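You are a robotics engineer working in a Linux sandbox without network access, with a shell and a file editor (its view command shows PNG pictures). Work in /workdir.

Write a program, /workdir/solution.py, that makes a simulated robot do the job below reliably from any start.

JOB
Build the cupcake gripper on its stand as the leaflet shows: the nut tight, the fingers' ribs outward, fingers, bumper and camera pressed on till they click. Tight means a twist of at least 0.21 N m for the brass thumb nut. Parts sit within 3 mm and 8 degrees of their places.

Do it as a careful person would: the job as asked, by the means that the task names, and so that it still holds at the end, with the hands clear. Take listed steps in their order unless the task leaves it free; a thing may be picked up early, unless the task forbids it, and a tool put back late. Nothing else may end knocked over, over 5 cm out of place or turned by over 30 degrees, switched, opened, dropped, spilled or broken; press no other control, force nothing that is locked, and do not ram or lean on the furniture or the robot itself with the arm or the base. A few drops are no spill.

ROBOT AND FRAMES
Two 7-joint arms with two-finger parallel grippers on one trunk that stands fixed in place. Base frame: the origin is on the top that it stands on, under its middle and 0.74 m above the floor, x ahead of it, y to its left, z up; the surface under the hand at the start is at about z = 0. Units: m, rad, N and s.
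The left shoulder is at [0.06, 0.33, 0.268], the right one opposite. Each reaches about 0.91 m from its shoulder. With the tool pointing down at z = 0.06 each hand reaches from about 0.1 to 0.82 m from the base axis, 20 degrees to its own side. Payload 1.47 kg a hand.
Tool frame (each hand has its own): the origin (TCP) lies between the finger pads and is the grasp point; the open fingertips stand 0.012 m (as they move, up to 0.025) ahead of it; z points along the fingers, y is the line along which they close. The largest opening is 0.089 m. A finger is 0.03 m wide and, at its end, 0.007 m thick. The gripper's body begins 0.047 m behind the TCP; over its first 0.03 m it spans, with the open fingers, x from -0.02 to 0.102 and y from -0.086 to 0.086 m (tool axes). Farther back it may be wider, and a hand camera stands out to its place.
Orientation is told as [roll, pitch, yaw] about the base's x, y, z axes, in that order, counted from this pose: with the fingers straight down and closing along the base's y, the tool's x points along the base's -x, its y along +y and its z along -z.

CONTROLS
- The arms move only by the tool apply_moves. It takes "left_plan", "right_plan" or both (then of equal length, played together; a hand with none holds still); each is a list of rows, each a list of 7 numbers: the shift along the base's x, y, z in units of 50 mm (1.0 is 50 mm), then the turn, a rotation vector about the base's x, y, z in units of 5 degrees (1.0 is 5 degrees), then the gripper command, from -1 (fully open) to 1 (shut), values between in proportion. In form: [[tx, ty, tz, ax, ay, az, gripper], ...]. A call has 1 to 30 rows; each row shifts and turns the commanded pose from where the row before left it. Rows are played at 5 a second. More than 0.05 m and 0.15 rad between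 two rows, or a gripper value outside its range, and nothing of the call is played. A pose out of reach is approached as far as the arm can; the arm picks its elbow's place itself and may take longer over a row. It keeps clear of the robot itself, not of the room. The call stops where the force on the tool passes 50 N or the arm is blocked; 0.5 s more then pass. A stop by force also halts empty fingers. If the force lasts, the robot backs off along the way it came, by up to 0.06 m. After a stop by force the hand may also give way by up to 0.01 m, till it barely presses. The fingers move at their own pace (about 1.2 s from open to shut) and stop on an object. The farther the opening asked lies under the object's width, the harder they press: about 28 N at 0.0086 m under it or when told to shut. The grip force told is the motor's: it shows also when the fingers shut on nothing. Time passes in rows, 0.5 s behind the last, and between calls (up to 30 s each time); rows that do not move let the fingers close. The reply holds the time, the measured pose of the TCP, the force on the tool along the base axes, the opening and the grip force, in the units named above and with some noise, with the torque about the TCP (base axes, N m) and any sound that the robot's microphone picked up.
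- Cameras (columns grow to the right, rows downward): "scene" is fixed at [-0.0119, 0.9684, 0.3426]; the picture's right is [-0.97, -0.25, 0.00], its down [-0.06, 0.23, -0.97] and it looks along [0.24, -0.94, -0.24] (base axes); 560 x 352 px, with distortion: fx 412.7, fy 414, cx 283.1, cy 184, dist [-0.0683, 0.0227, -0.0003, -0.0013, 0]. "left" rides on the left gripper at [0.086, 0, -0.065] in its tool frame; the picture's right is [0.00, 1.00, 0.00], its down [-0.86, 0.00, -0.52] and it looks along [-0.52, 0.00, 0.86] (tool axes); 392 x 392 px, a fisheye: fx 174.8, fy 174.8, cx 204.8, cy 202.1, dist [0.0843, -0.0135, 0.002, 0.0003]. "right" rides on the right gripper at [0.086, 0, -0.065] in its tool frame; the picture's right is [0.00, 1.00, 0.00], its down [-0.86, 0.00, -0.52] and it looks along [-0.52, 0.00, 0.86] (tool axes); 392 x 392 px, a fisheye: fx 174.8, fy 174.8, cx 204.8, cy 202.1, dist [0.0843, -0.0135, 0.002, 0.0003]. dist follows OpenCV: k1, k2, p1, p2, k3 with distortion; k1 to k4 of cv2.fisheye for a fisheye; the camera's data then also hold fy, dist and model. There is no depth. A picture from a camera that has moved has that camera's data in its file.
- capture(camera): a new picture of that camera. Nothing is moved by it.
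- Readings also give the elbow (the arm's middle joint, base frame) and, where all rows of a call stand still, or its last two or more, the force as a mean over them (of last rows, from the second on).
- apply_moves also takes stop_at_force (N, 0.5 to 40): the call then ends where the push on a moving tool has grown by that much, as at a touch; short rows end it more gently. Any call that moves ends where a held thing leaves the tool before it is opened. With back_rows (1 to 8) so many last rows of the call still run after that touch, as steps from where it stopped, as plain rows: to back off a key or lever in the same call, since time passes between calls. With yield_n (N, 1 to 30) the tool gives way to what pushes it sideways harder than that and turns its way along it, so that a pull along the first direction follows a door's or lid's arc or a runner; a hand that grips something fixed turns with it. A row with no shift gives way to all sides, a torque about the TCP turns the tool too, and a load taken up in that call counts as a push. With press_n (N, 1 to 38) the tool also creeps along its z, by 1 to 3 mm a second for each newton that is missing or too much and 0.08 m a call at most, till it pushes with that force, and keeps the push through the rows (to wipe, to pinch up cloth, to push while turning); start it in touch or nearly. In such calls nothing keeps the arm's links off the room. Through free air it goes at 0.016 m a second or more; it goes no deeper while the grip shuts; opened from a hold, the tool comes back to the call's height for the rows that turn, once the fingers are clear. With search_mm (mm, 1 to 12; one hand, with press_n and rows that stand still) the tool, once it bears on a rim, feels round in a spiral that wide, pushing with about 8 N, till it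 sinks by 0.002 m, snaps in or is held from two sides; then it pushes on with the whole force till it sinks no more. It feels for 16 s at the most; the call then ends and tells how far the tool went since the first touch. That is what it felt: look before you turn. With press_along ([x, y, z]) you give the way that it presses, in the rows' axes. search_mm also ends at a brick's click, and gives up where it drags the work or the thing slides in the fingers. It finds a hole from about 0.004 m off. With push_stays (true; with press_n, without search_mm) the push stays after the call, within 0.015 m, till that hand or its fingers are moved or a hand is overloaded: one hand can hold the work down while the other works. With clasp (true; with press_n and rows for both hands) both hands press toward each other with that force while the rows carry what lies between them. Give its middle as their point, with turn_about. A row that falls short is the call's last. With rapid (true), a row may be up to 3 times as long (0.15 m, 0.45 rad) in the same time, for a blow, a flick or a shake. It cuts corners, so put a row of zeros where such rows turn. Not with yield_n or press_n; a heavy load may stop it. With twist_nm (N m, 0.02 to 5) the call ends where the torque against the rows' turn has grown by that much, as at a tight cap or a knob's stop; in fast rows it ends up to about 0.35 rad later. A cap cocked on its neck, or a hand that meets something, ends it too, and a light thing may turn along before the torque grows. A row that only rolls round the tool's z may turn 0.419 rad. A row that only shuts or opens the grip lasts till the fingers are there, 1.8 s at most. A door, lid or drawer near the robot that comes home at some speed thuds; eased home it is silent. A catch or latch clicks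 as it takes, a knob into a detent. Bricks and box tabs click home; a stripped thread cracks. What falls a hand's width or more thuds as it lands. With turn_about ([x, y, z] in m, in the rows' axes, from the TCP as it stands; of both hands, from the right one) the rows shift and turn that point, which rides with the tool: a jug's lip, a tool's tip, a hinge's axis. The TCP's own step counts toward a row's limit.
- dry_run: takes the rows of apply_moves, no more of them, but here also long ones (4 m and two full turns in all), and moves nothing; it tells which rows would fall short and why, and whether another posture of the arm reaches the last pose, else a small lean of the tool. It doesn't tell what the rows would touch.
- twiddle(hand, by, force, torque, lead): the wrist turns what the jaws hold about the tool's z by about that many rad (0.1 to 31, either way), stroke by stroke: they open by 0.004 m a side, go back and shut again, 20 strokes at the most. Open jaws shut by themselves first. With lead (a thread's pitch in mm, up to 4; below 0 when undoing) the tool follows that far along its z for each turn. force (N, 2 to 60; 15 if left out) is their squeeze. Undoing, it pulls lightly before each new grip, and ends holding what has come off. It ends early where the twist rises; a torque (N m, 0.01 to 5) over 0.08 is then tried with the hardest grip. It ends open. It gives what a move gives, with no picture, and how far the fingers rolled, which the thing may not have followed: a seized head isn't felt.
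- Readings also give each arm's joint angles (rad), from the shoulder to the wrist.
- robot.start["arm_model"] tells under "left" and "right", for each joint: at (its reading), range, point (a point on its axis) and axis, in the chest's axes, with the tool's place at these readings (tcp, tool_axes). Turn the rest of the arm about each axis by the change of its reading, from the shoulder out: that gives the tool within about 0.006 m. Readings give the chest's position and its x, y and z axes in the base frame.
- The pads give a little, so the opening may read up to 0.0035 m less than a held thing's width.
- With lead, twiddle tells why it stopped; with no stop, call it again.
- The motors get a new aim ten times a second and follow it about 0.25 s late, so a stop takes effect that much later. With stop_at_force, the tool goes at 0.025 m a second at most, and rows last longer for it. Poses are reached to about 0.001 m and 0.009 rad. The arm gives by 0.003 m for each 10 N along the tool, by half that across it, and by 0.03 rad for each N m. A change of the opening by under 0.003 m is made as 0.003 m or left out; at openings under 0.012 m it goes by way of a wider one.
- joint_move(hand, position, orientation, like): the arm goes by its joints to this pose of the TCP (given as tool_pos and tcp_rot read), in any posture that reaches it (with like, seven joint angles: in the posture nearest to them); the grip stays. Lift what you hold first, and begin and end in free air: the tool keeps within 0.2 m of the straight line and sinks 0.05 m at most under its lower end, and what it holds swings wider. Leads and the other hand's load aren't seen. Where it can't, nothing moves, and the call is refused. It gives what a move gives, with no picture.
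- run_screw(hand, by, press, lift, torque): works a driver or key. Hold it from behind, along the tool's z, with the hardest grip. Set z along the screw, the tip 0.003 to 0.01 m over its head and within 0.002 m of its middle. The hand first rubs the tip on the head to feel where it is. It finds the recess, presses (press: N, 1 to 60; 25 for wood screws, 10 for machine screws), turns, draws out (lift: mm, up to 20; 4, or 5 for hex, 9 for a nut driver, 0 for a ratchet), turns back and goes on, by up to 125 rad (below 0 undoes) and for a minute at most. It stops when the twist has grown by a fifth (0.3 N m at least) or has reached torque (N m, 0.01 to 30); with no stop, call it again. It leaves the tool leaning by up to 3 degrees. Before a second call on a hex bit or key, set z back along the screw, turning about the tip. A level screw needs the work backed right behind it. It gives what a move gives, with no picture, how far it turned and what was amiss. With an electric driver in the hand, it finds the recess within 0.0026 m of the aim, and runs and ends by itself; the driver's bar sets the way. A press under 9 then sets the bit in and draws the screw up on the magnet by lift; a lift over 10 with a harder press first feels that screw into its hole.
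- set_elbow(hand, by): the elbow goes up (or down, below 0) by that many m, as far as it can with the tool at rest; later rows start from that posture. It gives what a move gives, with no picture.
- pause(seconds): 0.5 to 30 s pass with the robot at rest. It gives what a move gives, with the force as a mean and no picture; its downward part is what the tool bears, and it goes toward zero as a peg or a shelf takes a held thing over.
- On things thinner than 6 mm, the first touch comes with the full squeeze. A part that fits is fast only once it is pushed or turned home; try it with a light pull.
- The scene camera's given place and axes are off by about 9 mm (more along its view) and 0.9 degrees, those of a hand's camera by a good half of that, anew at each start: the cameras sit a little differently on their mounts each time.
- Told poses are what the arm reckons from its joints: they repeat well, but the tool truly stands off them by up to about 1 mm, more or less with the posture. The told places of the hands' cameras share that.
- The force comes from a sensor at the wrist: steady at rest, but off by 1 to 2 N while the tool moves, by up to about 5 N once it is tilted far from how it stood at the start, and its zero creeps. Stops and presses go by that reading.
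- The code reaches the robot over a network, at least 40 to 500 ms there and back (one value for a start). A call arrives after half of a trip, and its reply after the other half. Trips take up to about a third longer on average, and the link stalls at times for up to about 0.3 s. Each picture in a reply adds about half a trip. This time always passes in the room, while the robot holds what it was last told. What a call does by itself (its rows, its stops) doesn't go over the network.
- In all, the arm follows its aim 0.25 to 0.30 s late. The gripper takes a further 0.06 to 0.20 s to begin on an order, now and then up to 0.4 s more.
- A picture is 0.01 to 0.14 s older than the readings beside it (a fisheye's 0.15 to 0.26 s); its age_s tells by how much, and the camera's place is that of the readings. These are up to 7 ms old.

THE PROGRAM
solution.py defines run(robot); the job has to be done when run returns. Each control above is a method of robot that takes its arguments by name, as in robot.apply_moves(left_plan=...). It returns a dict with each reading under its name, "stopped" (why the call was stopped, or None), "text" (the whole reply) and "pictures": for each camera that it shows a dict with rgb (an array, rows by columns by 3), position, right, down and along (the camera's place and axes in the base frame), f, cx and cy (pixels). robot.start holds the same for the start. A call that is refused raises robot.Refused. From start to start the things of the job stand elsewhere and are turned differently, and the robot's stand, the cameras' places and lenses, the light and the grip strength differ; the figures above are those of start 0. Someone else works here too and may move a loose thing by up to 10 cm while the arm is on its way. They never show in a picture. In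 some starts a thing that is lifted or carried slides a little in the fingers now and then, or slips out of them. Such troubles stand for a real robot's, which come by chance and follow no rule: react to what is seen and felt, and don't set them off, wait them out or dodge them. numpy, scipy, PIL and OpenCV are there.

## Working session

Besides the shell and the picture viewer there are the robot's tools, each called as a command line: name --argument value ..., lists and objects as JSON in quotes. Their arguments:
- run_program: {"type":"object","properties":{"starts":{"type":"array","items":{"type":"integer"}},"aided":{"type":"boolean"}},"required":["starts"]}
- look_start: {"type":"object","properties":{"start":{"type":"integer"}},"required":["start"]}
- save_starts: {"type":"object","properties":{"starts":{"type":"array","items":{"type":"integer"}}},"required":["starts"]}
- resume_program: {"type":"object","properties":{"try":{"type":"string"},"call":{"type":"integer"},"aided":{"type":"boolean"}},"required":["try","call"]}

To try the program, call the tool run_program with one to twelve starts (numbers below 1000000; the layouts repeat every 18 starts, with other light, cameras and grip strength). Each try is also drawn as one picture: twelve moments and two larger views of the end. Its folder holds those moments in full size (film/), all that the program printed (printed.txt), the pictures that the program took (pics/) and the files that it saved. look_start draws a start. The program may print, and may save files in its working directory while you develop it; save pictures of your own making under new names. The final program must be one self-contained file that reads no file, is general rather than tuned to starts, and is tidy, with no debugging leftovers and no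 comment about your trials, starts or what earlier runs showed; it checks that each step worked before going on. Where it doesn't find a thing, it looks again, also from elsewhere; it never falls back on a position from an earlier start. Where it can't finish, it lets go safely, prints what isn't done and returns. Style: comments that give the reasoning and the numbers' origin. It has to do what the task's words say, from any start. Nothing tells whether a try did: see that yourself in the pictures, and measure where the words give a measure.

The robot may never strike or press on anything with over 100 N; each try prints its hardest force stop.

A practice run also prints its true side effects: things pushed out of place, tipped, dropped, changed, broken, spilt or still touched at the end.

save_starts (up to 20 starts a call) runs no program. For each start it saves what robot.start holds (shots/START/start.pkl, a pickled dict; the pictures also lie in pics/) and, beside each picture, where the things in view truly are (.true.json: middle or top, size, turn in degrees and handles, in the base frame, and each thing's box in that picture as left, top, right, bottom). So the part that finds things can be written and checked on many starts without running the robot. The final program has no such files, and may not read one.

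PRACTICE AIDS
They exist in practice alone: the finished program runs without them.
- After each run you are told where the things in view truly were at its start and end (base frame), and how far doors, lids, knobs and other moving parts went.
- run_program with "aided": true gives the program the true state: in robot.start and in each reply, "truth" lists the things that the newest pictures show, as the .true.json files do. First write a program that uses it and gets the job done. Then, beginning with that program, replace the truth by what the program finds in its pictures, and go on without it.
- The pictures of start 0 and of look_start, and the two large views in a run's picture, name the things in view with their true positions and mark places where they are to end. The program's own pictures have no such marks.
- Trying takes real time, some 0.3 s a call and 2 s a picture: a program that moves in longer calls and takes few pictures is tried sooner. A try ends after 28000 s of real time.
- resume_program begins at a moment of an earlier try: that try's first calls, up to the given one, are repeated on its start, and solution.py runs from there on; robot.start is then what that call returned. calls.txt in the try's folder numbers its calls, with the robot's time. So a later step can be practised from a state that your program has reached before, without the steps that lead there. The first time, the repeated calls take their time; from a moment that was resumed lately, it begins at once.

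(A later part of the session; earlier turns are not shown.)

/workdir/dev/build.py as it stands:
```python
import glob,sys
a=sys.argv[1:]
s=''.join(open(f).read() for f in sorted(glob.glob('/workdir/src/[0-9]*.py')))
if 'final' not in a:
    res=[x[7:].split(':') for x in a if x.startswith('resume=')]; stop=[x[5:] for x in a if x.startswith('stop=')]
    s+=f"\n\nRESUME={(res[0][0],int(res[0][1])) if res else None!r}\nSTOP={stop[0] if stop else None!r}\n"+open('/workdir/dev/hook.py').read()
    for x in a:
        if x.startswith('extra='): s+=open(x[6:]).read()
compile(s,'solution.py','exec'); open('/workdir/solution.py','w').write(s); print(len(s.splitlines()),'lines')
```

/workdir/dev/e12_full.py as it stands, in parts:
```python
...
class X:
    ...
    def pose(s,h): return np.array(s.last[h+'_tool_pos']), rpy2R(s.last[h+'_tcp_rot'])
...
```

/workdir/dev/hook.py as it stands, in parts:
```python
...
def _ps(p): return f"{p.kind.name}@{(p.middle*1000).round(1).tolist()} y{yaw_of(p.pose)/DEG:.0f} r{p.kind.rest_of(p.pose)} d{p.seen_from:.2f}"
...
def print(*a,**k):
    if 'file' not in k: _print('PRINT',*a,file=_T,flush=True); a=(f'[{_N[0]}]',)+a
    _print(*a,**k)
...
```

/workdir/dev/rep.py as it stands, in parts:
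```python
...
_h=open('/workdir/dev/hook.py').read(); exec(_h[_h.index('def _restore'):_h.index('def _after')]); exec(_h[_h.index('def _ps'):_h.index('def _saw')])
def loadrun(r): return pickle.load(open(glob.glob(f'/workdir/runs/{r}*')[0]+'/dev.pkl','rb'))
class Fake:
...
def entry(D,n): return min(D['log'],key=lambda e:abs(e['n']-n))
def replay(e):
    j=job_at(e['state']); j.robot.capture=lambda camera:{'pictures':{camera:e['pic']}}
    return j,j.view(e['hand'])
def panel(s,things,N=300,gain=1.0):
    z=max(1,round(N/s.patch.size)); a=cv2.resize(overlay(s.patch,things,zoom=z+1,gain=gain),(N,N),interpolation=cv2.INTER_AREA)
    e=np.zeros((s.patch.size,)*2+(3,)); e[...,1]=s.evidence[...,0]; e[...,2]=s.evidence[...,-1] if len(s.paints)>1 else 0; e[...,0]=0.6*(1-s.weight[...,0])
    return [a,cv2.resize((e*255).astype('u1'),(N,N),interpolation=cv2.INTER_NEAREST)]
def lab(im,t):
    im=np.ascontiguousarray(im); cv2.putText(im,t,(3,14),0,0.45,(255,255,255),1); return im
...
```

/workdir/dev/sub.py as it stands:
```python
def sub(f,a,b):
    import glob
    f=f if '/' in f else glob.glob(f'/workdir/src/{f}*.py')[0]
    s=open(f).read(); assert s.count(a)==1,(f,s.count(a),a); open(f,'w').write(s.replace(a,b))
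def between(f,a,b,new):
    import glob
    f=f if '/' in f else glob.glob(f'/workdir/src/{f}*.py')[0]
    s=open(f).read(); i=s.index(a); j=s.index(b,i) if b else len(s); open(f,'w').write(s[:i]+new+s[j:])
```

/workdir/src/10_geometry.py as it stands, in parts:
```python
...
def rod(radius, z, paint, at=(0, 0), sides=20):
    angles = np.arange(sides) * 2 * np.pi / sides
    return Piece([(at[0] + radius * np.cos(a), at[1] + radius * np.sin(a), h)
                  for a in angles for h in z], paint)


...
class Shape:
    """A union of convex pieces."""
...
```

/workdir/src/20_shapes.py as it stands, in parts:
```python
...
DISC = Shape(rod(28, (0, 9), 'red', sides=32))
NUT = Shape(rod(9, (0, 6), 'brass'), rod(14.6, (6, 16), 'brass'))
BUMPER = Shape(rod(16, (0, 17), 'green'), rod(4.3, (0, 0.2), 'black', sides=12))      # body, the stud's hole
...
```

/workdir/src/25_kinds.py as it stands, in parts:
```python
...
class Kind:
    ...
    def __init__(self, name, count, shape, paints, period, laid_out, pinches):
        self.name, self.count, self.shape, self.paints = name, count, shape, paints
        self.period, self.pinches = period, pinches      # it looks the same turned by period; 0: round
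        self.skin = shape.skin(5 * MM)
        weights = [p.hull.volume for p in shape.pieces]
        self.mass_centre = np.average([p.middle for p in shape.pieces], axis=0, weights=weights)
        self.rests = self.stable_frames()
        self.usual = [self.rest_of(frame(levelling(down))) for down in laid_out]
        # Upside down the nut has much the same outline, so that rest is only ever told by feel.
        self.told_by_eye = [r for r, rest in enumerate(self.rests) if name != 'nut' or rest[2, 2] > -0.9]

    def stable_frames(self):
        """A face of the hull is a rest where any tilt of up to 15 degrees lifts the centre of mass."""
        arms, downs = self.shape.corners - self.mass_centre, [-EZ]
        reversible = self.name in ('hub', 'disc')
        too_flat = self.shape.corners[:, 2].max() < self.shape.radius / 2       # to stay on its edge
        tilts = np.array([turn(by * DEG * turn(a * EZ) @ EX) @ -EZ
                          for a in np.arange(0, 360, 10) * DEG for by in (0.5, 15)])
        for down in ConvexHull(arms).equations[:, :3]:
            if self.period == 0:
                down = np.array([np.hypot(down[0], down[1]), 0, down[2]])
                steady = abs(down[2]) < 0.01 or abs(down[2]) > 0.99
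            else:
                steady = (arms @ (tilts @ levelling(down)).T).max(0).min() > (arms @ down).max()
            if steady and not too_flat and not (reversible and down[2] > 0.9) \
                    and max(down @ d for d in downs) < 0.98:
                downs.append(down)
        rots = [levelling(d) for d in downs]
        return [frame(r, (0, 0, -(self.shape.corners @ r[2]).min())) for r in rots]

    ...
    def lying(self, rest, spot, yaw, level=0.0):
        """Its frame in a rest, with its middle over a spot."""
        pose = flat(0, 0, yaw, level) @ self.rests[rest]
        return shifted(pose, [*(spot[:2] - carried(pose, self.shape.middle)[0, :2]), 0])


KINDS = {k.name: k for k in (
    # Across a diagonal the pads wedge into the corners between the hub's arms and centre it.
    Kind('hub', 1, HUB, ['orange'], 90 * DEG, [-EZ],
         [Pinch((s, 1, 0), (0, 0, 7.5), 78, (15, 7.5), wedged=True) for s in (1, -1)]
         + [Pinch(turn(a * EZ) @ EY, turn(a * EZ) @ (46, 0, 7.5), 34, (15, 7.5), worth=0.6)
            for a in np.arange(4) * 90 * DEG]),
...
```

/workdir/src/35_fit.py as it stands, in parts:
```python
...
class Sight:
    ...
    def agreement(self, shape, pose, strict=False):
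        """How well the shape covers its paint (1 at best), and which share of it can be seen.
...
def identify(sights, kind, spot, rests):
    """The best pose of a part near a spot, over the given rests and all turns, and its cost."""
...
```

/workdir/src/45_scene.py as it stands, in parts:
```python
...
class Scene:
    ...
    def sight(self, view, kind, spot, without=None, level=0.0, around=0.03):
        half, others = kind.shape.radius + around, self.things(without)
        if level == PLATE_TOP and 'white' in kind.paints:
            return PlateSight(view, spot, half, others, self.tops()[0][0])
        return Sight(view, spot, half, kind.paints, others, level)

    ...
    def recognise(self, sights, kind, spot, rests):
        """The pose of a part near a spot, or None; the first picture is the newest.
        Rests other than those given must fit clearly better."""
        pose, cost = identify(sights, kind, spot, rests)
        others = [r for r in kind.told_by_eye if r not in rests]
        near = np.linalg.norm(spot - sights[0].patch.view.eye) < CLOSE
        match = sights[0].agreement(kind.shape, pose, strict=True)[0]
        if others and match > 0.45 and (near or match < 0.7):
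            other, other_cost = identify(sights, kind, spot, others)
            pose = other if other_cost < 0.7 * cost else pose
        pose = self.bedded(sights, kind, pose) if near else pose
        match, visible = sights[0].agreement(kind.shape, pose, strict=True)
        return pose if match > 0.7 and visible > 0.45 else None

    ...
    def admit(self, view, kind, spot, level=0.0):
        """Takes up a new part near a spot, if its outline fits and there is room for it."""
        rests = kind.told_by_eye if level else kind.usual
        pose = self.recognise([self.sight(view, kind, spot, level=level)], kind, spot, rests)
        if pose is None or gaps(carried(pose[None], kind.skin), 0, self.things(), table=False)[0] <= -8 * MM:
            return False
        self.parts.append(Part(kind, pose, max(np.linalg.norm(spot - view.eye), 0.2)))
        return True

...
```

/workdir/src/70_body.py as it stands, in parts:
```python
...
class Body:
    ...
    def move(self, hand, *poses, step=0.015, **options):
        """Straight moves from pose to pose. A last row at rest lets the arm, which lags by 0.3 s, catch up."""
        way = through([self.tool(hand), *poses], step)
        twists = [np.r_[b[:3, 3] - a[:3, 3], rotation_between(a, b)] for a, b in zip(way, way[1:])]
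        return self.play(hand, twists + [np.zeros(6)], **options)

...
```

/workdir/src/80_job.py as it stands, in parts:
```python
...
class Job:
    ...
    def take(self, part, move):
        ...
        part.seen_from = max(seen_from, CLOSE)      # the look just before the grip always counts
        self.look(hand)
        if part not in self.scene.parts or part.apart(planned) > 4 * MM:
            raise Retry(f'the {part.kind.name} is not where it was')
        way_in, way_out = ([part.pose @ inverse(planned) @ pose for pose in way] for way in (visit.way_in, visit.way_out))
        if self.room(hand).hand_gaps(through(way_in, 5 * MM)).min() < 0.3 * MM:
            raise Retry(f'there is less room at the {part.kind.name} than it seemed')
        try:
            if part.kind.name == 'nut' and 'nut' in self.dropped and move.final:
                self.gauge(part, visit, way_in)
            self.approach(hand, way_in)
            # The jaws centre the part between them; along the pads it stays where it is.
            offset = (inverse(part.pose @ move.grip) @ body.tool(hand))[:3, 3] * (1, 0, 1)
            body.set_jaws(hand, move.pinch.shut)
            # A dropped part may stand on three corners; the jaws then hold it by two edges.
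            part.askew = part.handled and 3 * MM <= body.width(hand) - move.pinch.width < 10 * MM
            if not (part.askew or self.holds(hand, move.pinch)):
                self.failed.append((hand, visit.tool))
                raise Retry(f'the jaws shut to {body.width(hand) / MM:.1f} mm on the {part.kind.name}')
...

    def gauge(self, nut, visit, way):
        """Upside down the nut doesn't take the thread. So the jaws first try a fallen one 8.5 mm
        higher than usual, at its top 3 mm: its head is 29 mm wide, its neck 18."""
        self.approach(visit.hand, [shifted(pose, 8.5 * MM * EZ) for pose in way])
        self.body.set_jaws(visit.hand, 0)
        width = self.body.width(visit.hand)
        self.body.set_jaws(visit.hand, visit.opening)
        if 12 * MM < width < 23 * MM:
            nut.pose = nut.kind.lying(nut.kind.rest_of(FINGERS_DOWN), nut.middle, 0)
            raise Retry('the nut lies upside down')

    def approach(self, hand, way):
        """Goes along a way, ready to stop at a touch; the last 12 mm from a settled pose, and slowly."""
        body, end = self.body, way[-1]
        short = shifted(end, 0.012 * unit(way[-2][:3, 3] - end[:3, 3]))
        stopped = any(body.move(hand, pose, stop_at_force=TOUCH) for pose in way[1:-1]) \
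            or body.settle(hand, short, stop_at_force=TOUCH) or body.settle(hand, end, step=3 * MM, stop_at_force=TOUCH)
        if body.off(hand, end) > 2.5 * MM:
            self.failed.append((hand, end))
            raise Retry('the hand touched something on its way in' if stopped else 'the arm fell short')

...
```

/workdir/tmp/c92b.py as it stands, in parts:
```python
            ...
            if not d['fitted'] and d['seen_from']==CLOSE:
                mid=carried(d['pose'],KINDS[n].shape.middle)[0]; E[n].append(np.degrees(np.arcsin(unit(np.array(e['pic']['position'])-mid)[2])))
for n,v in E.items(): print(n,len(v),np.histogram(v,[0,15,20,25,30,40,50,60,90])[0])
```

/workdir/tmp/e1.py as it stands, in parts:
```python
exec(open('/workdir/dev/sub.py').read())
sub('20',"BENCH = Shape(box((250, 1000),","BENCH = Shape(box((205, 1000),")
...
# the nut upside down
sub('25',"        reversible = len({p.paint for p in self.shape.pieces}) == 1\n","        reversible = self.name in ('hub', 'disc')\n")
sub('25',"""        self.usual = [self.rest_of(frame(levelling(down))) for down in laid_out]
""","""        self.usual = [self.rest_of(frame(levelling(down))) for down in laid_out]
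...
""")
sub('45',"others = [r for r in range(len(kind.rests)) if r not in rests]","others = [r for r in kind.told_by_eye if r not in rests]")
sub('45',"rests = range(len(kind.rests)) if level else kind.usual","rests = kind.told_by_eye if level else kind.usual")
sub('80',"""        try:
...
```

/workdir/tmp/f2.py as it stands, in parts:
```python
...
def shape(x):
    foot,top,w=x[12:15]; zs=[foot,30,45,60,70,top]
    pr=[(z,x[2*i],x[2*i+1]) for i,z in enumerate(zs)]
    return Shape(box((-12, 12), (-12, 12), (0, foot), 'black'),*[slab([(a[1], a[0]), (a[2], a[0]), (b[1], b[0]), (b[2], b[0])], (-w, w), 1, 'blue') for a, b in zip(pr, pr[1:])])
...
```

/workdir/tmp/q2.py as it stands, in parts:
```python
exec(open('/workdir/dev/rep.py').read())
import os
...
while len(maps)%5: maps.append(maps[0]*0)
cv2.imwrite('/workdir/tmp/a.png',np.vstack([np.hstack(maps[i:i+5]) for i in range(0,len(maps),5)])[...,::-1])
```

```bash
cd /workdir; grep -n "nut\|PRINT\|STATE" runs/049_start104/trace.txt | cut -c1-170 | head -40; cat src/35_fit.py | sed -n 1,55p; sed -n '/def evidence/,/^    def /p;/^def paint/,/^def /p' src/30_view.py; grep -n -i "brass" src/30_view.py
```

```text
1:STATE 453 nut
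6:    - lost nut@[749.6, -567.7, 8.0] y0 r0 d0.40
12:    + new nut@[375.7, -580.0, 8.0] y0 r0 d0.46  truth[3.3, -7.0, -0.0] yaw-23.0 tilt180
15:    - lost nut@[375.7, -580.0, 8.0] y0 r0 d0.46
99:    + new nut@[393.9, -588.1, 14.6] y-75 r1 d0.43  truth[-14.9, 1.1, -6.6] yaw-23.0 tilt180
103:    - lost nut@[393.9, -588.1, 14.6] y-75 r1 d0.43
113:    + new nut@[382.7, -587.3, 8.0] y0 r0 d0.30  truth[-3.7, 0.3, -0.0] yaw-23.0 tilt180
116:    - lost nut@[382.7, -587.3, 8.0] y0 r0 d0.30
162:    + new nut@[380.7, -586.8, 8.0] y0 r0 d0.42  truth[-1.7, -0.2, -0.0] yaw-23.0 tilt180
165:    - lost nut@[380.7, -586.8, 8.0] y0 r0 d0.42
199:    + new nut@[374.9, -584.4, 8.0] y0 r0 d0.37  truth[4.1, -2.6, -0.0] yaw-23.0 tilt180
203:    - lost nut@[374.9, -584.4, 8.0] y0 r0 d0.37
312:    + new nut@[-138.0, -567.9, 8.0] y0 r0 d0.52  truth[517.0, -19.1, -0.0] yaw-23.0 tilt180
313:    + new nut@[375.9, -596.4, 8.0] y0 r0 d0.35  truth[3.1, 9.4, -0.0] yaw-23.0 tilt180
317:    - lost nut@[-138.0, -567.9, 8.0] y0 r0 d0.52
318:    - lost nut@[375.9, -596.4, 8.0] y0 r0 d0.35
319:PRINT Not finished, since no nut was found. Left to do: fit 1 x nut, fit 1 x bumper, fit 4 x finger, fit 1 x camera, tighten the nut.
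322:PRINT calls 753 pics 69 cpu 278


# --------------------------------------------------------------------------
# Finding a shape's pose: draw it, and move it till it covers its paint in the pictures
# --------------------------------------------------------------------------

class Sight:
    """One picture's evidence for some paints around a place. Pixels don't count where another
    thing could hide the shape (it reaches above `level`) or be taken for it."""

    def __init__(self, view, centre, half, paints, others, level=0.0, size=None):
        pixel = np.linalg.norm(centre - view.eye) / view.data['f']
        self.patch = Patch(view, centre, half, size or int(np.clip(2.4 * half / pixel, 48, 128)))
        self.paints, self.level, self.softness = paints, level, 0.9 * pixel / self.patch.step
        self.evidence = np.dstack([self.patch.evidence(p) for p in paints])
        free = self.patch.shown & ~self.patch.cover(view.own, 2 * MM + 2 * pixel)

        def disturbs(paint):
            alike = 'grey' if paint in GREYS else paint
            return lambda piece, top: top > level + 3 * MM or shows_as(piece.paint, alike)
        self.free = np.dstack([free & ~self.patch.cover(others, 0.5 * MM + 1.5 * pixel, disturbs(p))
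                               for p in paints]).astype(np.float32)
        self.weight = self.free
        if 'white' in paints and level == 0:
            # A white face in shade looks just like a shadow on the table, so dark pixels hardly count.
            light = self.patch.rgb.mean(-1, keepdims=True)
            self.weight = self.free * (1 - 0.85 * ramp(light / (np.median(light) + 1e-3), 0.9, 0.7) * (1 - self.evidence))

    def drawn(self, shape, pose):
        return blurred(self.patch.draw(shape, pose, self.paints), self.softness)

    def misfit(self, shape, pose):
        return self.weight * (self.drawn(shape, pose) - self.evidence)

    def agreement(self, shape, pose, strict=False):
        """How well the shape covers its paint (1 at best), and which share of it can be seen.
        If strict, dark pixels don't get the benefit of the doubt."""
        drawn, weight = self.drawn(shape, pose), self.free if strict else self.weight
        near = weight * (blurred(drawn.max(-1), 3 * MM / self.patch.step) > 0.05)[..., None]
        both = (near * drawn * self.evidence).sum()
        return (2 * both / ((near * (drawn ** 2 + self.evidence ** 2)).sum() + 1e-6),
                (weight * drawn).sum() / (drawn.sum() + 1e-6))

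    def best_shift(self, shape, pose):
        """The pose moved over the table to where it covers most paint, and what it gains."""
        reach = self.patch.size // 4
        gain = np.pad(self.weight * (2 * self.evidence - 1), ((reach, reach), (reach, reach), (0, 0)))
        scores = cv2.matchTemplate(gain, self.patch.draw(shape, pose, self.paints), cv2.TM_CCORR)
        row, col = np.unravel_index(scores.argmax(), scores.shape)
        middle, eye = carried(pose, shape.middle), self.patch.view.eye
        ray = self.patch.points(*(self.patch.spots(middle)[0] + (col - reach, row - reach))) - eye
        return shifted(pose, eye + ray * (middle[0, 2] - eye[2]) / ray[2] - middle[0]), scores.max()


class PlateSight(Sight):
    def evidence(self, paint):
        """How surely each pixel shows a paint, from 0 to 1."""
        rgb = self.rgb / self.view.table
        # In a glint on brass the red is cut off (at 230 to 255); it is really about as strong as the green.
        glint = (self.rgb[..., 0] > 220) & (self.rgb[..., 2] < 0.7 * self.rgb[..., 1])
        rgb[glint, 0] = rgb[glint, :2].max(-1)
        light = rgb.mean(-1)
        tint = (rgb[..., 0] - rgb[..., 1] + 1j * (rgb[..., 2] - rgb[..., 1])) / (light + 0.02)
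        if paint == 'table':
            return ramp(abs(tint - GREY / 5), 0.2, 0.12) * ramp(light, 0.3, 0.45)
        if paint in TINTS:
            share = tint / TINTS[paint][0]      # 0 on the table, 1 on the paint
            off_hue = abs(np.angle(share)) / DEG - TINTS[paint][1]
            found = ramp(share.real, 0.25, 0.75) * ramp(off_hue, 6, -6) * ramp(light, 0.15, 0.3)
            if paint == 'brass':
                # In a stronger glint the green is cut off too; a grey as bright would have 1.2 times
                # as much blue. Where it is all white, it counts as far as it borders on brass.
                red, green, blue = self.rgb.transpose(2, 0, 1)
                washed = green > np.maximum(215, 0.94 * red)
                found = np.maximum(found, washed * (blue < 0.93 * green) * ramp(rgb[..., 2] - 1.16 * rgb[..., 1], 0, -0.3))
                found = np.maximum(found, ndimage.binary_propagation(found > 0.5, mask=washed | (found > 0.5)) & washed)
            return found
        # Glare greys the table too, by up to half: grey counts from the table's own nearby.
        share = tint / GREY
        bare = self.shown & (abs(share - 0.2) < 0.45) & (light > 0.6)
        reach = 0.015 / self.step
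        glare = blurred(bare * share.real, reach) / (blurred(bare, reach) + 0.02)
        grey = ramp((share.real - glare) / (1 - glare), 0.3, 0.75) * ramp(abs(np.angle(share)) / DEG, 55, 40)
        dark = ramp(light, 0.45, 0.3)       # near black the hue is noise; no shadow is as dark
        if paint == 'cool':
            return np.maximum(grey, dark)
        not_blue = ramp(share.real, 2.3, 1.7)       # the fingers' blue lies on beyond grey
        if paint == 'white':
            return not_blue * grey * ramp(light, 0.5, 0.75)
        return not_blue * np.maximum(grey * (ramp(light, 0.95, 0.7) if paint == 'black' else 1), dark)


# A paint's tint is red less green and (imaginary) blue less green, over the mean of the
# three, with the table's colour as 1, 1, 1. With it, the degrees that its hue may stray.
TINTS = {'orange': (0.49 - 0.43j, 23), 'red': (1.1 + 0.02j, 22), 'green': (-0.79 - 0.51j, 35),
         'blue': (-0.57 + 0.62j, 35), 'brass': (0.06 - 0.62j, 23)}
GREY = -0.165 + 0.21j
GREYS = ('white', 'metal', 'black')


def shows_as(paint, sought):
    return paint in {'grey': GREYS, 'cool': (*GREYS, 'blue')}.get(sought, (sought,))


def ramp(value, none, full):
    return np.clip((value - none) / (full - none), 0, 1).astype(np.float32)


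def blurred(image, sigma):
    return cv2.GaussianBlur(image.astype(np.float32), (0, 0), sigma).reshape(image.shape)
119:        # In a glint on brass the red is cut off (at 230 to 255); it is really about as strong as the green.
130:            if paint == 'brass':
132:                # as much blue. Where it is all white, it counts as far as it borders on brass.
156:         'blue': (-0.57 + 0.62j, 35), 'brass': (0.06 - 0.62j, 23)}
```

```bash
cd /workdir; export OMP_NUM_THREADS=1; cat > tmp/q3.py <<'E'
exec(open('/workdir/dev/rep.py').read())
D=loadrun('049_start104'); K=KINDS['nut']; rows=[]
spot=np.array([0.379,-0.587,0.008])
for e in D['log']:
    eye=np.array(e['pic']['position'])
    if np.linalg.norm(eye-spot)>0.29: continue
    j,v=replay(e)
    if (spot-v.eye)@v.pose[:3,2]<0.3*np.linalg.norm(spot-v.eye): continue
    j.scene.parts=[p for p in j.scene.parts if p.kind is not K]
    s=j.scene.sight(v,K,spot); out=[]
    for r in (0,2):
        P,c=identify([s],K,spot,[r]); out.append((round(float(c),1),np.round(np.array(s.agreement(K.shape,P,True),float),2).tolist()))
    print(e['n'],round(np.linalg.norm(eye-spot),2),out)
    a,b=panel(s,[],240); rows.append(np.vstack([lab(a,str(e['n'])),b]))
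rows=rows[:10]
while len(rows)%5: rows.append(rows[0]*0)
cv2.imwrite('/workdir/tmp/a.png',np.vstack([np.hstack(rows[i:i+5]) for i in range(0,len(rows),5)])[...,::-1])
E
python3 tmp/q3.py
```

```text
464 0.2 [(349.1, [0.69, 1.0]), (335.3, [0.69, 1.0])]
527 0.29 [(168.8, [0.66, 1.0]), (160.5, [0.67, 1.0])]
549 0.21 [(321.6, [0.68, 1.0]), (305.3, [0.69, 1.0])]
560 0.2 [(347.5, [0.69, 1.0]), (331.7, [0.7, 1.0])]
607 0.2 [(346.6, [0.69, 1.0]), (332.1, [0.69, 1.0])]
642 0.2 [(344.2, [0.7, 1.0]), (327.6, [0.7, 1.0])]
684 0.27 [(179.1, [0.68, 1.0]), (175.0, [0.68, 1.0])]
751 0.2 [(337.8, [0.7, 1.0]), (320.5, [0.7, 1.0])]
```

View /workdir/tmp/a.png

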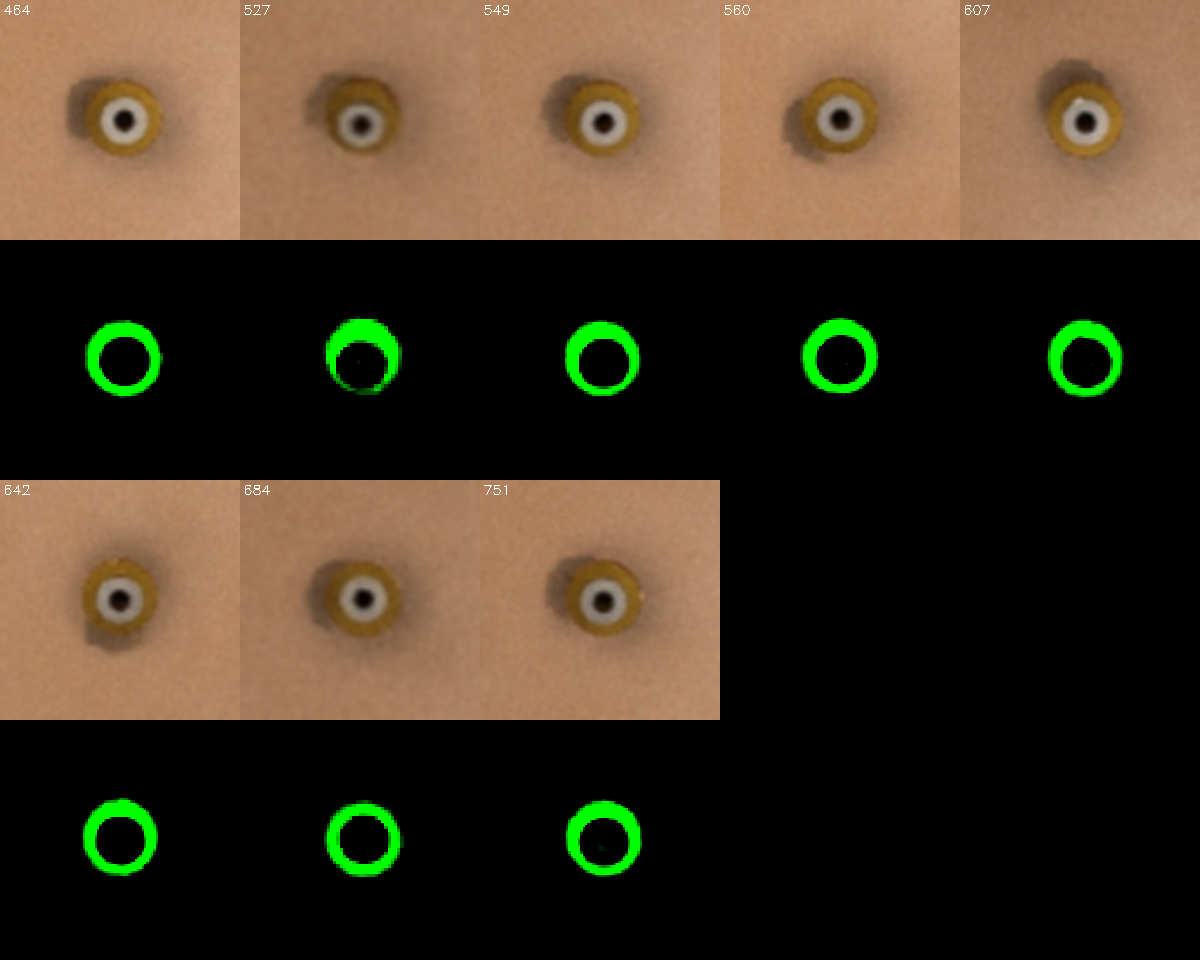

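```bash
cd /workdir; export OMP_NUM_THREADS=1; python3 - <<'E'
exec(open('/workdir/dev/sub.py').read())
sub('25',"        reversible = self.name in ('hub', 'disc')\n","        reversible = len({p.paint for p in self.shape.pieces}) == 1\n")
sub('25',"""        # Upside down the nut has much the same outline, so that rest is only ever told by feel.
        self.told_by_eye = [r for r, rest in enumerate(self.rests) if name != 'nut' or rest[2, 2] > -0.9]
""","")
sub('45',"others = [r for r in kind.told_by_eye if r not in rests]","others = [r for r in range(len(kind.rests)) if r not in rests]")
sub('45',"rests = kind.told_by_eye if level else kind.usual","rests = range(len(kind.rests)) if level else kind.usual")
sub('80',"""            if part.kind.name == 'nut' and 'nut' in self.dropped and move.final:
                self.gauge(part, visit, way_in)
""","")
between('80',"    def gauge(self","    def approach(self","")
sub('20',"NUT = Shape(rod(9, (0, 6), 'brass'), rod(14.6, (6, 16), 'brass'))","NUT = Shape(rod(9, (0, 6), 'brass'), rod(14.6, (6, 16), 'brass'), rod(9, (0, 0.2), 'metal'))      # neck, head, grey face")
E
sed -n '/def draw/,/def cover/p' src/30_view.py
cat > tmp/q4.py <<'E'
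exec(open('/workdir/dev/rep.py').read())
import os
K=KINDS['nut']; rows=[]
runs=[r for r in sorted(glob.glob('/workdir/runs/0[34]*_*')) if os.path.exists(r+'/dev.pkl') and os.path.getsize(r+'/dev.pkl')<300e6]
runs=runs[::-1][int(sys.argv[1])::2][:36]
t0=time.time()
for r in runs:
    if time.time()-t0>200: break
    D=pickle.load(open(r+'/dev.pkl','rb')); out=[]; k=0
    for e in D['log']:
        T=[t for t in e['truth'] or [] if 'nut' in t['name'] and t['centre'][2]<0.02]
        if not T or e['state']['stand'] is None or e['state']['held']: continue
        spot=np.array(T[0]['centre']); eye=np.array(e['pic']['position'])
        if np.linalg.norm(eye-spot)>0.27: continue
        try: j,v=replay(e)
        except Exception as x: continue
        if (spot-v.eye)@v.pose[:3,2]<0.3*np.linalg.norm(spot-v.eye): continue
        j.scene.parts=[p for p in j.scene.parts if p.kind is not K]
        s=j.scene.sight(v,K,spot)
        if s.agreement(K.shape,K.lying(0,spot,0))[1]<0.4: continue
        P0,c0=identify([s],K,spot,[0]); P2,c2=identify([s],K,spot,[2]); k+=1
        out.append(f"{e['n']}:t{T[0]['tilt']:.0f}:{c2/c0:.2f}"+(f"(m{s.agreement(K.shape,P2,True)[0]:.2f})" if c2<c0 else ''))
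        if k>=6: break
    print(os.path.basename(r),' '.join(out),flush=True)
E
(python3 tmp/q4.py 0 > tmp/o0.txt 2>&1 & python3 tmp/q4.py 1 > tmp/o1.txt 2>&1; wait); cat tmp/o0.txt tmp/o1.txt | sort | cut -c1-160
```

```text
    def draw(self, shape, pose, paints):
        """Which share of each pixel shows each paint of a shape (drawn three times as fine)."""
        image = np.zeros((3 * self.size, 3 * self.size, len(paints)), np.uint8)
        eye = (self.view.eye - pose[:3, 3]) @ pose[:3, :3]
        for piece in sorted(shape.pieces, key=lambda p: -np.linalg.norm(p.middle - eye)):
            self.fill(image, carried(pose, piece.corners), [255 * shows_as(piece.paint, p) for p in paints], 3)
        small = cv2.resize(image, (self.size, self.size), interpolation=cv2.INTER_AREA)
        return small.reshape(self.size, self.size, -1).astype(np.float32) / 255

    def evidence(self, paint):
        """How surely each pixel shows a paint, from 0 to 1."""
        rgb = self.rgb / self.view.table
        # In a glint on brass the red is cut off (at 230 to 255); it is really about as strong as the green.
        glint = (self.rgb[..., 0] > 220) & (self.rgb[..., 2] < 0.7 * self.rgb[..., 1])
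        rgb[glint, 0] = rgb[glint, :2].max(-1)
        light = rgb.mean(-1)
        tint = (rgb[..., 0] - rgb[..., 1] + 1j * (rgb[..., 2] - rgb[..., 1])) / (light + 0.02)
        if paint == 'table':
            return ramp(abs(tint - GREY / 5), 0.2, 0.12) * ramp(light, 0.3, 0.45)
        if paint in TINTS:
            share = tint / TINTS[paint][0]      # 0 on the table, 1 on the paint
            off_hue = abs(np.angle(share)) / DEG - TINTS[paint][1]
            found = ramp(share.real, 0.25, 0.75) * ramp(off_hue, 6, -6) * ramp(light, 0.15, 0.3)
            if paint == 'brass':
                # In a stronger glint the green is cut off too; a grey as bright would have 1.2 times
                # as much blue. Where it is all white, it counts as far as it borders on brass.
                red, green, blue = self.rgb.transpose(2, 0, 1)
                washed = green > np.maximum(215, 0.94 * red)
                found = np.maximum(found, washed * (blue < 0.93 * green) * ramp(rgb[..., 2] - 1.16 * rgb[..., 1], 0, -0.3))
                found = np.maximum(found, ndimage.binary_propagation(found > 0.5, mask=washed | (found > 0.5)) & washed)
            return found
        # Glare greys the table too, by up to half: grey counts from the table's own nearby.
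        share = tint / GREY
        bare = self.shown & (abs(share - 0.2) < 0.45) & (light > 0.6)
        reach = 0.015 / self.step
        glare = blurred(bare * share.real, reach) / (blurred(bare, reach) + 0.02)
        grey = ramp((share.real - glare) / (1 - glare), 0.3, 0.75) * ramp(abs(np.angle(share)) / DEG, 55, 40)
        dark = ramp(light, 0.45, 0.3)       # near black the hue is noise; no shadow is as dark
        if paint == 'cool':
            return np.maximum(grey, dark)
        not_blue = ramp(share.real, 2.3, 1.7)       # the fingers' blue lies on beyond grey
        if paint == 'white':
            return not_blue * grey * ramp(light, 0.5, 0.75)
        return not_blue * np.maximum(grey * (ramp(light, 0.95, 0.7) if paint == 'black' else 1), dark)


# A paint's tint is red less green and (imaginary) blue less green, over the mean of the
# three, with the table's colour as 1, 1, 1. With it, the degrees that its hue may stray.
TINTS = {'orange': (0.49 - 0.43j, 23), 'red': (1.1 + 0.02j, 22), 'green': (-0.79 - 0.51j, 35),
         'blue': (-0.57 + 0.62j, 35), 'brass': (0.06 - 0.62j, 23)}
GREY = -0.165 + 0.21j
GREYS = ('white', 'metal', 'black')


def shows_as(paint, sought):
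    return paint in {'grey': GREYS, 'cool': (*GREYS, 'blue')}.get(sought, (sought,))


def ramp(value, none, full):
    return np.clip((value - none) / (full - none), 0, 1).astype(np.float32)


def blurred(image, sigma):
    return cv2.GaussianBlur(image.astype(np.float32), (0, 0), sigma).reshape(image.shape)
034_start87 67:t0:4.56 81:t0:4.91 136:t0:4.63 232:t0:5.67
034_start88 11:t0:6.20 36:t0:7.85 63:t0:9.69 85:t0:5.53 215:t0:8.88 225:t0:3.07
034_start89 8:t0:8.07 13:t0:7.55 17:t0:17.58 28:t0:37.68 34:t0:11.57 39:t0:14.86
034_start90 285:t0:7.82 291:t0:5.15
034_start91 63:t0:3.93 193:t0:5.43
034_start92 218:t0:5.07 221:t0:4.16
034_start93 9:t0:5.97 18:t0:8.92 35:t0:20.47 43:t0:6.99 79:t0:9.02 98:t0:11.59
034_start94 10:t0:3.54 12:t0:3.99 26:t0:3.86 28:t0:4.62 106:t0:3.27 165:t0:4.14
035_start95 298:t0:2.55 316:t0:3.80 327:t0:4.57 330:t0:1.70
035_start96 11:t0:6.43 13:t0:6.68 27:t0:10.38 29:t0:7.73 93:t0:20.43 103:t0:6.52
035_start97 202:t0:3.48 246:t0:2.97 339:t0:2.85 351:t0:4.41 377:t0:0.50(m0.37) 406:t0:6.73
036_start100 164:t0:3.25 279:t0:5.42
036_start101 112:t0:12.70 276:t0:5.19
036_start102 6:t0:1.44 26:t0:3.39 108:t0:2.10 182:t0:5.18 202:t0:4.27
036_start103 200:t0:8.71 212:t0:3.18
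036_start104 262:t0:6.28 265:t0:3.93
036_start105 68:t0:5.07 79:t0:4.96 93:t0:3.15 103:t0:2.58 134:t0:3.53 285:t0:5.72
036_start106 10:t0:5.62 25:t0:6.01 62:t0:6.56 82:t0:5.02 210:t0:7.04 220:t0:4.01
036_start107 9:t0:4.30 16:t0:4.78 22:t0:7.79 33:t0:19.82 39:t0:8.93 42:t0:8.36
036_start108 252:t0:7.70 263:t0:4.53
036_start109 72:t0:1.37 198:t0:3.89
036_start98 216:t0:5.30 219:t0:4.45
036_start99 17:t0:4.94 19:t0:5.03 33:t0:4.99 35:t0:6.52 59:t0:10.61 63:t0:4.60
038_start112 10:t0:3.52 12:t0:4.19 26:t0:5.99 28:t0:8.05 104:t0:3.74 151:t0:4.14
038_start118 99:t0:1.96 103:t0:1.93 169:t0:3.28 304:t0:3.90
039_start100 103:t0:5.98 107:t0:2.58
039_start101 
039_start102 6:t0:1.38 31:t0:3.29 164:t0:3.33 199:t0:2.85
039_start103 128:t0:0.45(m0.48) 160:t0:4.10
039_start104 115:t0:4.03
039_start105 122:t0:5.42 125:t0:6.25 157:t0:5.39 176:t0:5.11 222:t0:3.52 240:t0:0.46(m0.40)
039_start106 9:t0:5.90 25:t0:5.46 59:t0:7.54 90:t0:5.85 93:t0:5.49 96:t0:5.78
039_start107 8:t0:4.01 13:t0:4.57 17:t0:7.86 28:t0:21.11 34:t0:8.96 37:t0:8.90
039_start108 59:t0:5.11 62:t0:3.49 92:t0:4.62
039_start109 100:t0:4.92 105:t0:2.44 133:t0:5.72 138:t0:5.42 220:t0:4.85 235:t90:1.29
040_start90 123:t0:6.21 386:t0:5.69
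040_start91 65:t0:3.47 356:t0:4.18 479:t0:5.47 608:t0:5.17
040_start92 412:t0:5.18 415:t0:4.26
040_start93 9:t0:5.97 18:t0:8.37 35:t0:21.91 43:t0:7.81 80:t0:9.39 411:t0:11.72
040_start94 10:t0:3.57 12:t0:3.91 26:t0:3.67 28:t0:4.64 144:t0:3.22
040_start95 202:t0:2.39 531:t0:1.94 539:t0:3.41 544:t0:4.48
040_start96 11:t0:6.73 13:t0:6.67 27:t0:10.32 29:t0:6.85 169:t0:6.37 174:t0:8.48
040_start97 
041_start94 
042_start97 
043_start100 193:t0:0.22(m0.97) 212:t0:4.14 280:t0:3.87 547:t0:5.50
043_start101 585:t0:7.28 597:t0:4.98
043_start102 6:t0:1.46 26:t0:3.71 104:t0:2.03 273:t0:3.17 327:t0:3.01 338:t0:3.18
043_start104 382:t0:3.81 392:t0:3.85 395:t0:3.87
043_start105 63:t0:4.69 77:t0:4.90 93:t0:3.33 103:t0:3.11 281:t0:1.24 330:t0:4.13
043_start79 353:t0:3.72 372:t0:3.74
043_start87 72:t0:5.14 83:t0:5.08 356:t0:3.73 447:t0:4.82 454:t0:5.72 558:t0:4.42
043_start94 10:t0:3.47 12:t0:4.21 26:t0:3.62 28:t0:4.75 103:t0:3.35 314:t0:2.78
043_start97 221:t0:3.43 233:t0:3.91 255:t0:4.81 549:t0:1.88 561:t0:3.61
043_start99 17:t0:4.87 19:t0:4.62 33:t0:5.06 35:t0:7.21 59:t0:8.28 63:t0:4.51
045_start87 75:t0:5.01 86:t0:4.97 128:t0:4.24 149:t0:6.11 162:t0:0.46(m0.92) 407:t0:6.07
045_start88 13:t0:6.72 41:t0:7.48 73:t0:8.97 94:t0:5.69
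046_start89 8:t0:8.57 13:t0:7.94 17:t0:19.19 28:t0:28.01 34:t0:10.80 38:t0:13.80
046_start90 
046_start91 67:t0:4.42
046_start92 
046_start93 8:t0:6.12 14:t0:8.92 30:t0:18.27 38:t0:7.68 513:t0:6.46 610:t0:4.63
046_start94 10:t0:3.30 12:t0:4.50 26:t0:3.85 29:t0:4.77 99:t0:4.18 128:t0:2.36
046_start95 405:t0:5.32
046_start96 11:t0:6.47 13:t0:7.45 27:t0:10.56 29:t0:7.02 330:t0:13.68 332:t0:9.16
047_start100 178:t0:3.94 216:t0:2.34 442:t0:5.68
047_start102 6:t0:1.46 26:t0:3.47 222:t0:2.14 329:t0:5.50 333:t0:3.96 336:t0:2.21
047_start103 209:t0:8.67 221:t0:4.58 294:t0:3.81 297:t0:3.46
047_start104 441:t0:6.19 445:t0:3.84 481:t180:0.03(m0.97) 632:t180:0.03(m0.97) 635:t180:0.08(m0.96) 683:t180:0.08(m0.95)
047_start97 235:t0:4.29 255:t0:4.72 281:t90:0.73(m0.54) 286:t90:1.98 298:t90:1.00 345:t90:1.53
047_start98 429:t0:5.56 432:t0:4.80
049_start104 464:t180:0.03(m0.97) 549:t180:0.05(m0.96) 560:t180:0.04(m0.97) 607:t180:0.04(m0.97) 642:t180:0.04(m0.97) 684:t180:0.05(m0.95)
```

```bash
cd /workdir; export OMP_NUM_THREADS=1; cat > tmp/q5.py <<'E'
exec(open('/workdir/dev/rep.py').read())
K=KINDS['nut']; rows=[]
for r,n in (('043_start100',193),('045_start87',162),('039_start103',128),('039_start105',240),('035_start97',377)):
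    D=loadrun(r); e=entry(D,n); j,v=replay(e)
    spot=np.array([t for t in e['truth'] if 'nut' in t['name']][0]['centre'])
    known=[p for p in j.scene.parts if p.kind is K]
    j.scene.parts=[p for p in j.scene.parts if p.kind is not K]
    s=j.scene.sight(v,K,spot)
    a,b=panel(s,[],240); rows.append(np.vstack([lab(a,f'{r} {n}'),b]))
    print(r,n,np.linalg.norm(spot-v.eye).round(2),[identify([s],K,spot,[q])[1].round() for q in (0,2)],[_ps(p) for p in known])
cv2.imwrite('/workdir/tmp/a.png',np.hstack(rows)[...,::-1])
E
python3 tmp/q5.py
```

```text
Traceback (most recent call last):
  File "/workdir/tmp/q5.py", line 10, in <module>
    print(r,n,np.linalg.norm(spot-v.eye).round(2),[identify([s],K,spot,[q])[1].round() for q in (0,2)],[_ps(p) for p in known])
                                                   ^^^^^^^^^^^^^^^^^^^^^^^^^^^^^^^^^
AttributeError: 'float' object has no attribute 'round'
```

View /workdir/tmp/a.png

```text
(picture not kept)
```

```bash
cd /workdir; export OMP_NUM_THREADS=1; sed -i 's/identify(\[s\],K,spot,\[q\])\[1\].round()/round(identify([s],K,spot,[q])[1])/' tmp/q5.py; python3 tmp/q5.py
```

```text
043_start100 193 0.26 [48, 10] ['nut@[382.2, 77.9, 8.0] y0 r0 d0.29']
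045_start87 162 0.25 [58, 26] ['nut@[226.4, -183.6, 8.0] y0 r0 d0.15']
039_start103 128 0.24 [411, 186] ['nut@[295.7, -234.6, 8.0] y0 r0 d0.28']
039_start105 240 0.26 [330, 152] ['nut@[225.9, -184.3, 8.0] y0 r0 d0.16', 'nut@[448.9, 377.3, 8.0] y0 r0 d0.57', 'nut@[262.5, -668.2, 8.0] y0 r0 d0.41']
035_start97 377 0.17 [824, 416] ['nut@[360.9, 132.1, 8.0] y0 r0 d0.27']
```

View /workdir/tmp/a.png

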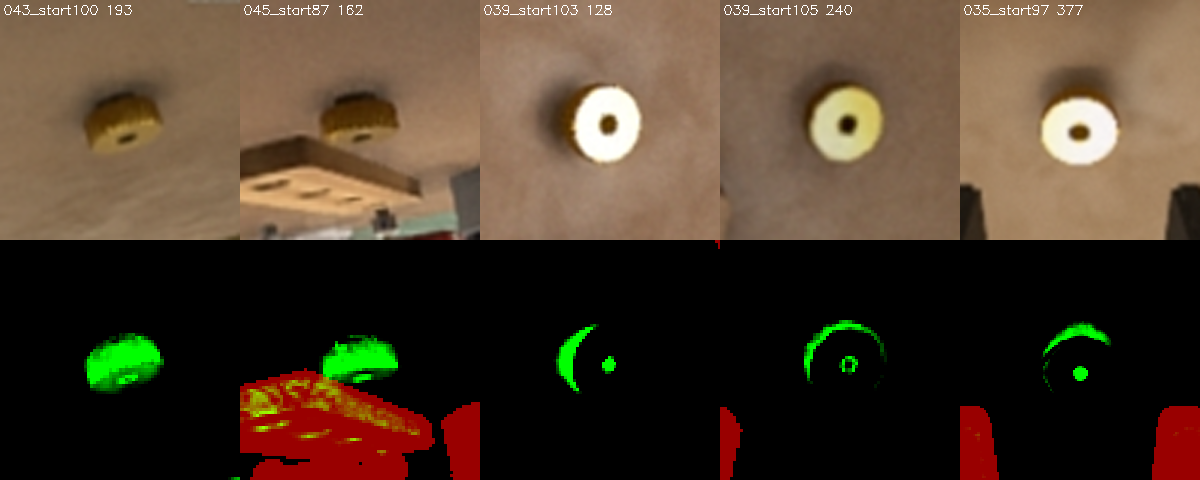

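```bash
cd /workdir; python3 dev/build.py resume=047_start104:453 stop=bumper
```

```text
2498 lines
```

resume_program --try "047_start104" --call 453 --aided true

```text
start 104: the program ran to its end; ended at 1249 s after 101 calls; force stops 0; side effects: none; picture: runs/050_start104/film.png
truly, at the start (base frame, m): orange cross hub middle [0.392, 0.194, 0.008], turned 143.0 degrees; white finger mount middle [0.094, 0.015, 0.019], turned 59.0 degrees; white finger mount middle [0.173, 0.156, 0.019], turned -53.0 degrees; white finger mount middle [0.156, -0.024, 0.019], turned 95.0 degrees; white finger mount middle [0.233, -0.088, 0.019], turned 134.0 degrees; red clamp disc middle [0.259, -0.255, 0.005], turned -26.0 degrees; brass thumb nut middle [0.379, -0.537, 0.008], turned 56.0 degrees; green palm bumper middle [0.442, -0.355, 0.009], turned -137.0 degrees; black camera middle [0.122, -0.098, 0.012], turned 88.0 degrees; blue finger middle [0.45, -0.201, 0.011], turned 0.0 degrees; blue finger middle [0.143, -0.223, 0.011], turned -27.0 degrees; blue finger middle [0.449, -0.106, 0.011], turned 156.0 degrees; blue finger middle [0.357, -0.302, 0.011], turned -124.0 degrees; cupcake gripper leaflet middle [0.605, -0.101, 0.133], turned -87.0 degrees; parts board middle [0.25, 0.105, 0.008], turned -90.0 degrees
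truly, at the end (base frame, m): orange cross hub middle [0.34, -0.13, 0.074], turned 89.0 degrees; white finger mount middle [0.299, -0.13, 0.087], turned 179.0 degrees; white finger mount middle [0.34, -0.089, 0.087], turned 90.0 degrees; brass thumb nut middle [0.34, -0.13, 0.104], turned 24.0 degrees; green palm bumper middle [0.442, -0.355, 0.009], turned -137.0 degrees; black camera middle [0.122, -0.098, 0.012], turned 88.0 degrees; blue finger middle [0.45, -0.201, 0.011], turned 0.0 degrees; blue finger middle [0.143, -0.223, 0.011], turned -27.0 degrees; blue finger middle [0.449, -0.106, 0.011], turned 156.0 degrees; blue finger middle [0.357, -0.302, 0.011], turned -124.0 degrees
[551] Not finished, since dev stop. Left to do: fit 1 x bumper, fit 4 x finger, fit 1 x camera.
[554] calls 554 pics 13 cpu 12
```

```bash
cd /workdir; grep "nut\|PRINT\|twid" runs/050_start104/trace.txt | cut -c1-190 | head -60
```

```text
STATE 453 nut
    - lost nut@[749.6, -567.7, 8.0] y0 r0 d0.40
    + new nut@[375.4, -578.4, 8.0] y0 r0 d0.46  truth[3.6, -8.6, -0.0] yaw-23.0 tilt180
    ~ nut@[378.5, -588.4, 8.0] y180 r2 d0.19 by 37.5  truth[0.5, 1.4, -0.0] yaw-23.0 tilt180
CHOSE nut@[378.5, -588.4, 8.0] y180 r2 d0.19 right pinch0 lean65 open49 cost1.3/1.1 final=False goal[264.0, -426.9, 14.6] cpu3
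    ~ nut@[378.3, -587.8, 8.0] y180 r2 d0.17 by 0.7  truth[0.7, 0.8, -0.0] yaw-23.0 tilt180
    HELD nut@[260.1, -421.3, 90.3] y10 r1 d0.00 tilt90  truth[-0.1, 0.3, 0.7] yaw31.0 tilt90
    ~ nut@[260.1, -424.0, 14.6] y120 r1 d0.18 by 4.3  truth[-1.1, 3.0, -0.6] yaw30.0 tilt90
STATE 483 nut
CHOSE nut@[260.1, -424.0, 14.6] y120 r1 d0.18 left pinch0 lean45 open49 cost2.7/1.2 final=False goal[380.0, 40.0, 0.0] cpu6
    ~ nut@[259.0, -422.6, 14.6] y120 r1 d0.17 by 2.1  truth[-0.0, 1.6, -0.6] yaw30.0 tilt90
    HELD nut@[380.0, 39.6, 83.4] y-120 r0 d0.00 tilt0  truth[-1.0, -0.6, 0.6] yaw78.0 tilt1
STATE 509 nut
CHOSE nut@[380.3, 40.5, 8.0] y-120 r0 d0.20 right pinch11 lean0 open49 cost0.1/0.1 final=True goal[339.3, -130.9, 103.0] cpu11
    ~ nut@[379.3, 39.2, 8.0] y-120 r0 d0.16 by 1.6  truth[0.7, 0.8, -0.0] yaw78.0 tilt0
    HELD nut@[338.5, -131.1, 137.6] y-135 r0 d0.00 tilt0  truth[0.5, 1.1, 0.4] yaw66.0 tilt1
INSPECT True nut@[339.3, -130.9, 111.0] y-135 r0 d0.16 [0.91 0.63]  truth[0.7, 0.9, 0.0] yaw66.0 tilt0 hub hub@[339.3, -130.9, 73.5] y-1 r0 d0.16  truth[0.7, 0.9, 0.5] yaw89.0 tilt0
543 twidd r by=12 force=15 torque=0.3 lead=1.25 p [340.0, -130.6, 129.9] r [0.4, 0.3, 62.1] F [-0.4, 0.8, -0.3] Tz 0.0 w 42.9 0.1 fingers rolled: 12.008 strokes: 5
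544 twidd r by=12 force=15 torque=0.3 lead=1.25 p [340.3, -130.3, 128.1] r [0.8, -0.6, 94.7] F [-0.2, 0.9, -0.4] Tz 0.0 w 42.9 0.0 fingers rolled: 12.008 strokes: 5
545 twidd r by=12 force=15 torque=0.3 lead=1.25 p [340.4, -130.3, 125.8] r [0.7, -0.9, 127.2] F [0.2, 0.6, -0.6] Tz 0.01 w 42.9 0.1 fingers rolled: 12.008 strokes: 5
546 twidd r by=12 force=15 torque=0.3 lead=1.25 p [340.0, -130.3, 124.8] r [-0.4, -0.7, -157.8] F [-0.2, 0.9, -0.5] Tz 0.01 w 42.9 0.1 fingers rolled: 2.74 strokes: 4 stopped: the twist at t
INSPECT True nut@[339.3, -130.9, 104.0] y-134 r0 d0.16 [0.88 0.56]  truth[0.7, 0.9, 0.0] yaw24.0 tilt0 hub hub@[339.3, -130.9, 73.5] y-0 r0 d0.16  truth[0.7, 0.9, 0.5] yaw89.0 tilt0
PRINT Not finished, since dev stop. Left to do: fit 1 x bumper, fit 4 x finger, fit 1 x camera.
PRINT calls 554 pics 13 cpu 12
```

```bash
cd /workdir; python3 dev/build.py final; cp -r src bak/src_051; cp solution.py bak/solution_051.py; python3 -m pyflakes solution.py 2>&1 | head; grep -n -i "open(\|pickle\|truth\|debug\|trial\|earlier run\|start [0-9]" solution.py | head; sed -n 1,22p solution.py; awk 'length>135' solution.py | wc -l; python3 - <<'E'
import ast,re
s=open('/workdir/solution.py').read(); t=ast.parse(s)
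names=[n.name for n in ast.walk(t) if isinstance(n,(ast.FunctionDef,ast.ClassDef))]+[x.id for n in t.body if isinstance(n,ast.Assign) for tg in n.targets for x in ast.walk(tg) if isinstance(x,ast.Name)]
print([n for n in set(names) if len(re.findall(r'\b'+n+r'\b',s))<2])
E
```

```text
2383 lines
python3.13: No module named pyflakes
617:            trial = moved(pose, amounts.clip(-5, 5))
618:            trial_error = misfit(trial, blur)
619:            if trial_error @ trial_error >= error @ error:
621:            pose, error = trial, trial_error
633:    trials = []
639:            trials.append((-gain, rest, yaw, pose))
641:    for _, rest, yaw, pose in sorted(trials, key=lambda t: t[0]):
1321:            trials = way[-1] + chance.normal(0, 0.03, (80, 7)) * (1, 1, 1, 1, 2, 2, 2)
1322:            trials = trials[self.arm.allows(trials) & self.allows(trials, ends)]
1323:            if len(trials):
"""Builds the cupcake gripper on its stand, in the leaflet's order: hub, four finger mounts,
clamp disc, thumb nut (tightened), palm bumper, four fingers (ribs outward), camera.

Seeing      Only the hands' cameras are used. They are calibrated on the holes of the stand's
            plate. A part is found by its paint, and its pose by drawing its shape into the picture.
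Planning    Each move of a part is planned anew against models of the arms and of all that stands
            on the table. A part that lies on its side or out of a hand's way is first stood up
            or set down in the open. One arm works at a time, the other waits aside.
Fitting     Parts are lowered till they bear and pushed home by feel: depth, clicks and the nut's
            twist tell whether they are in, and a look whether they stayed.
Mishaps     A part is looked at again just before each grip. One that has slid in the jaws is set
            down and taken anew; one that has slipped out is searched for, also on the parts
            board and on the stand's plate.
"""
import itertools

import cv2
import numpy as np
from scipy import ndimage
from scipy.optimize import least_squares, linprog
from scipy.sparse.csgraph import dijkstra
from scipy.spatial import ConvexHull
0
[]
```

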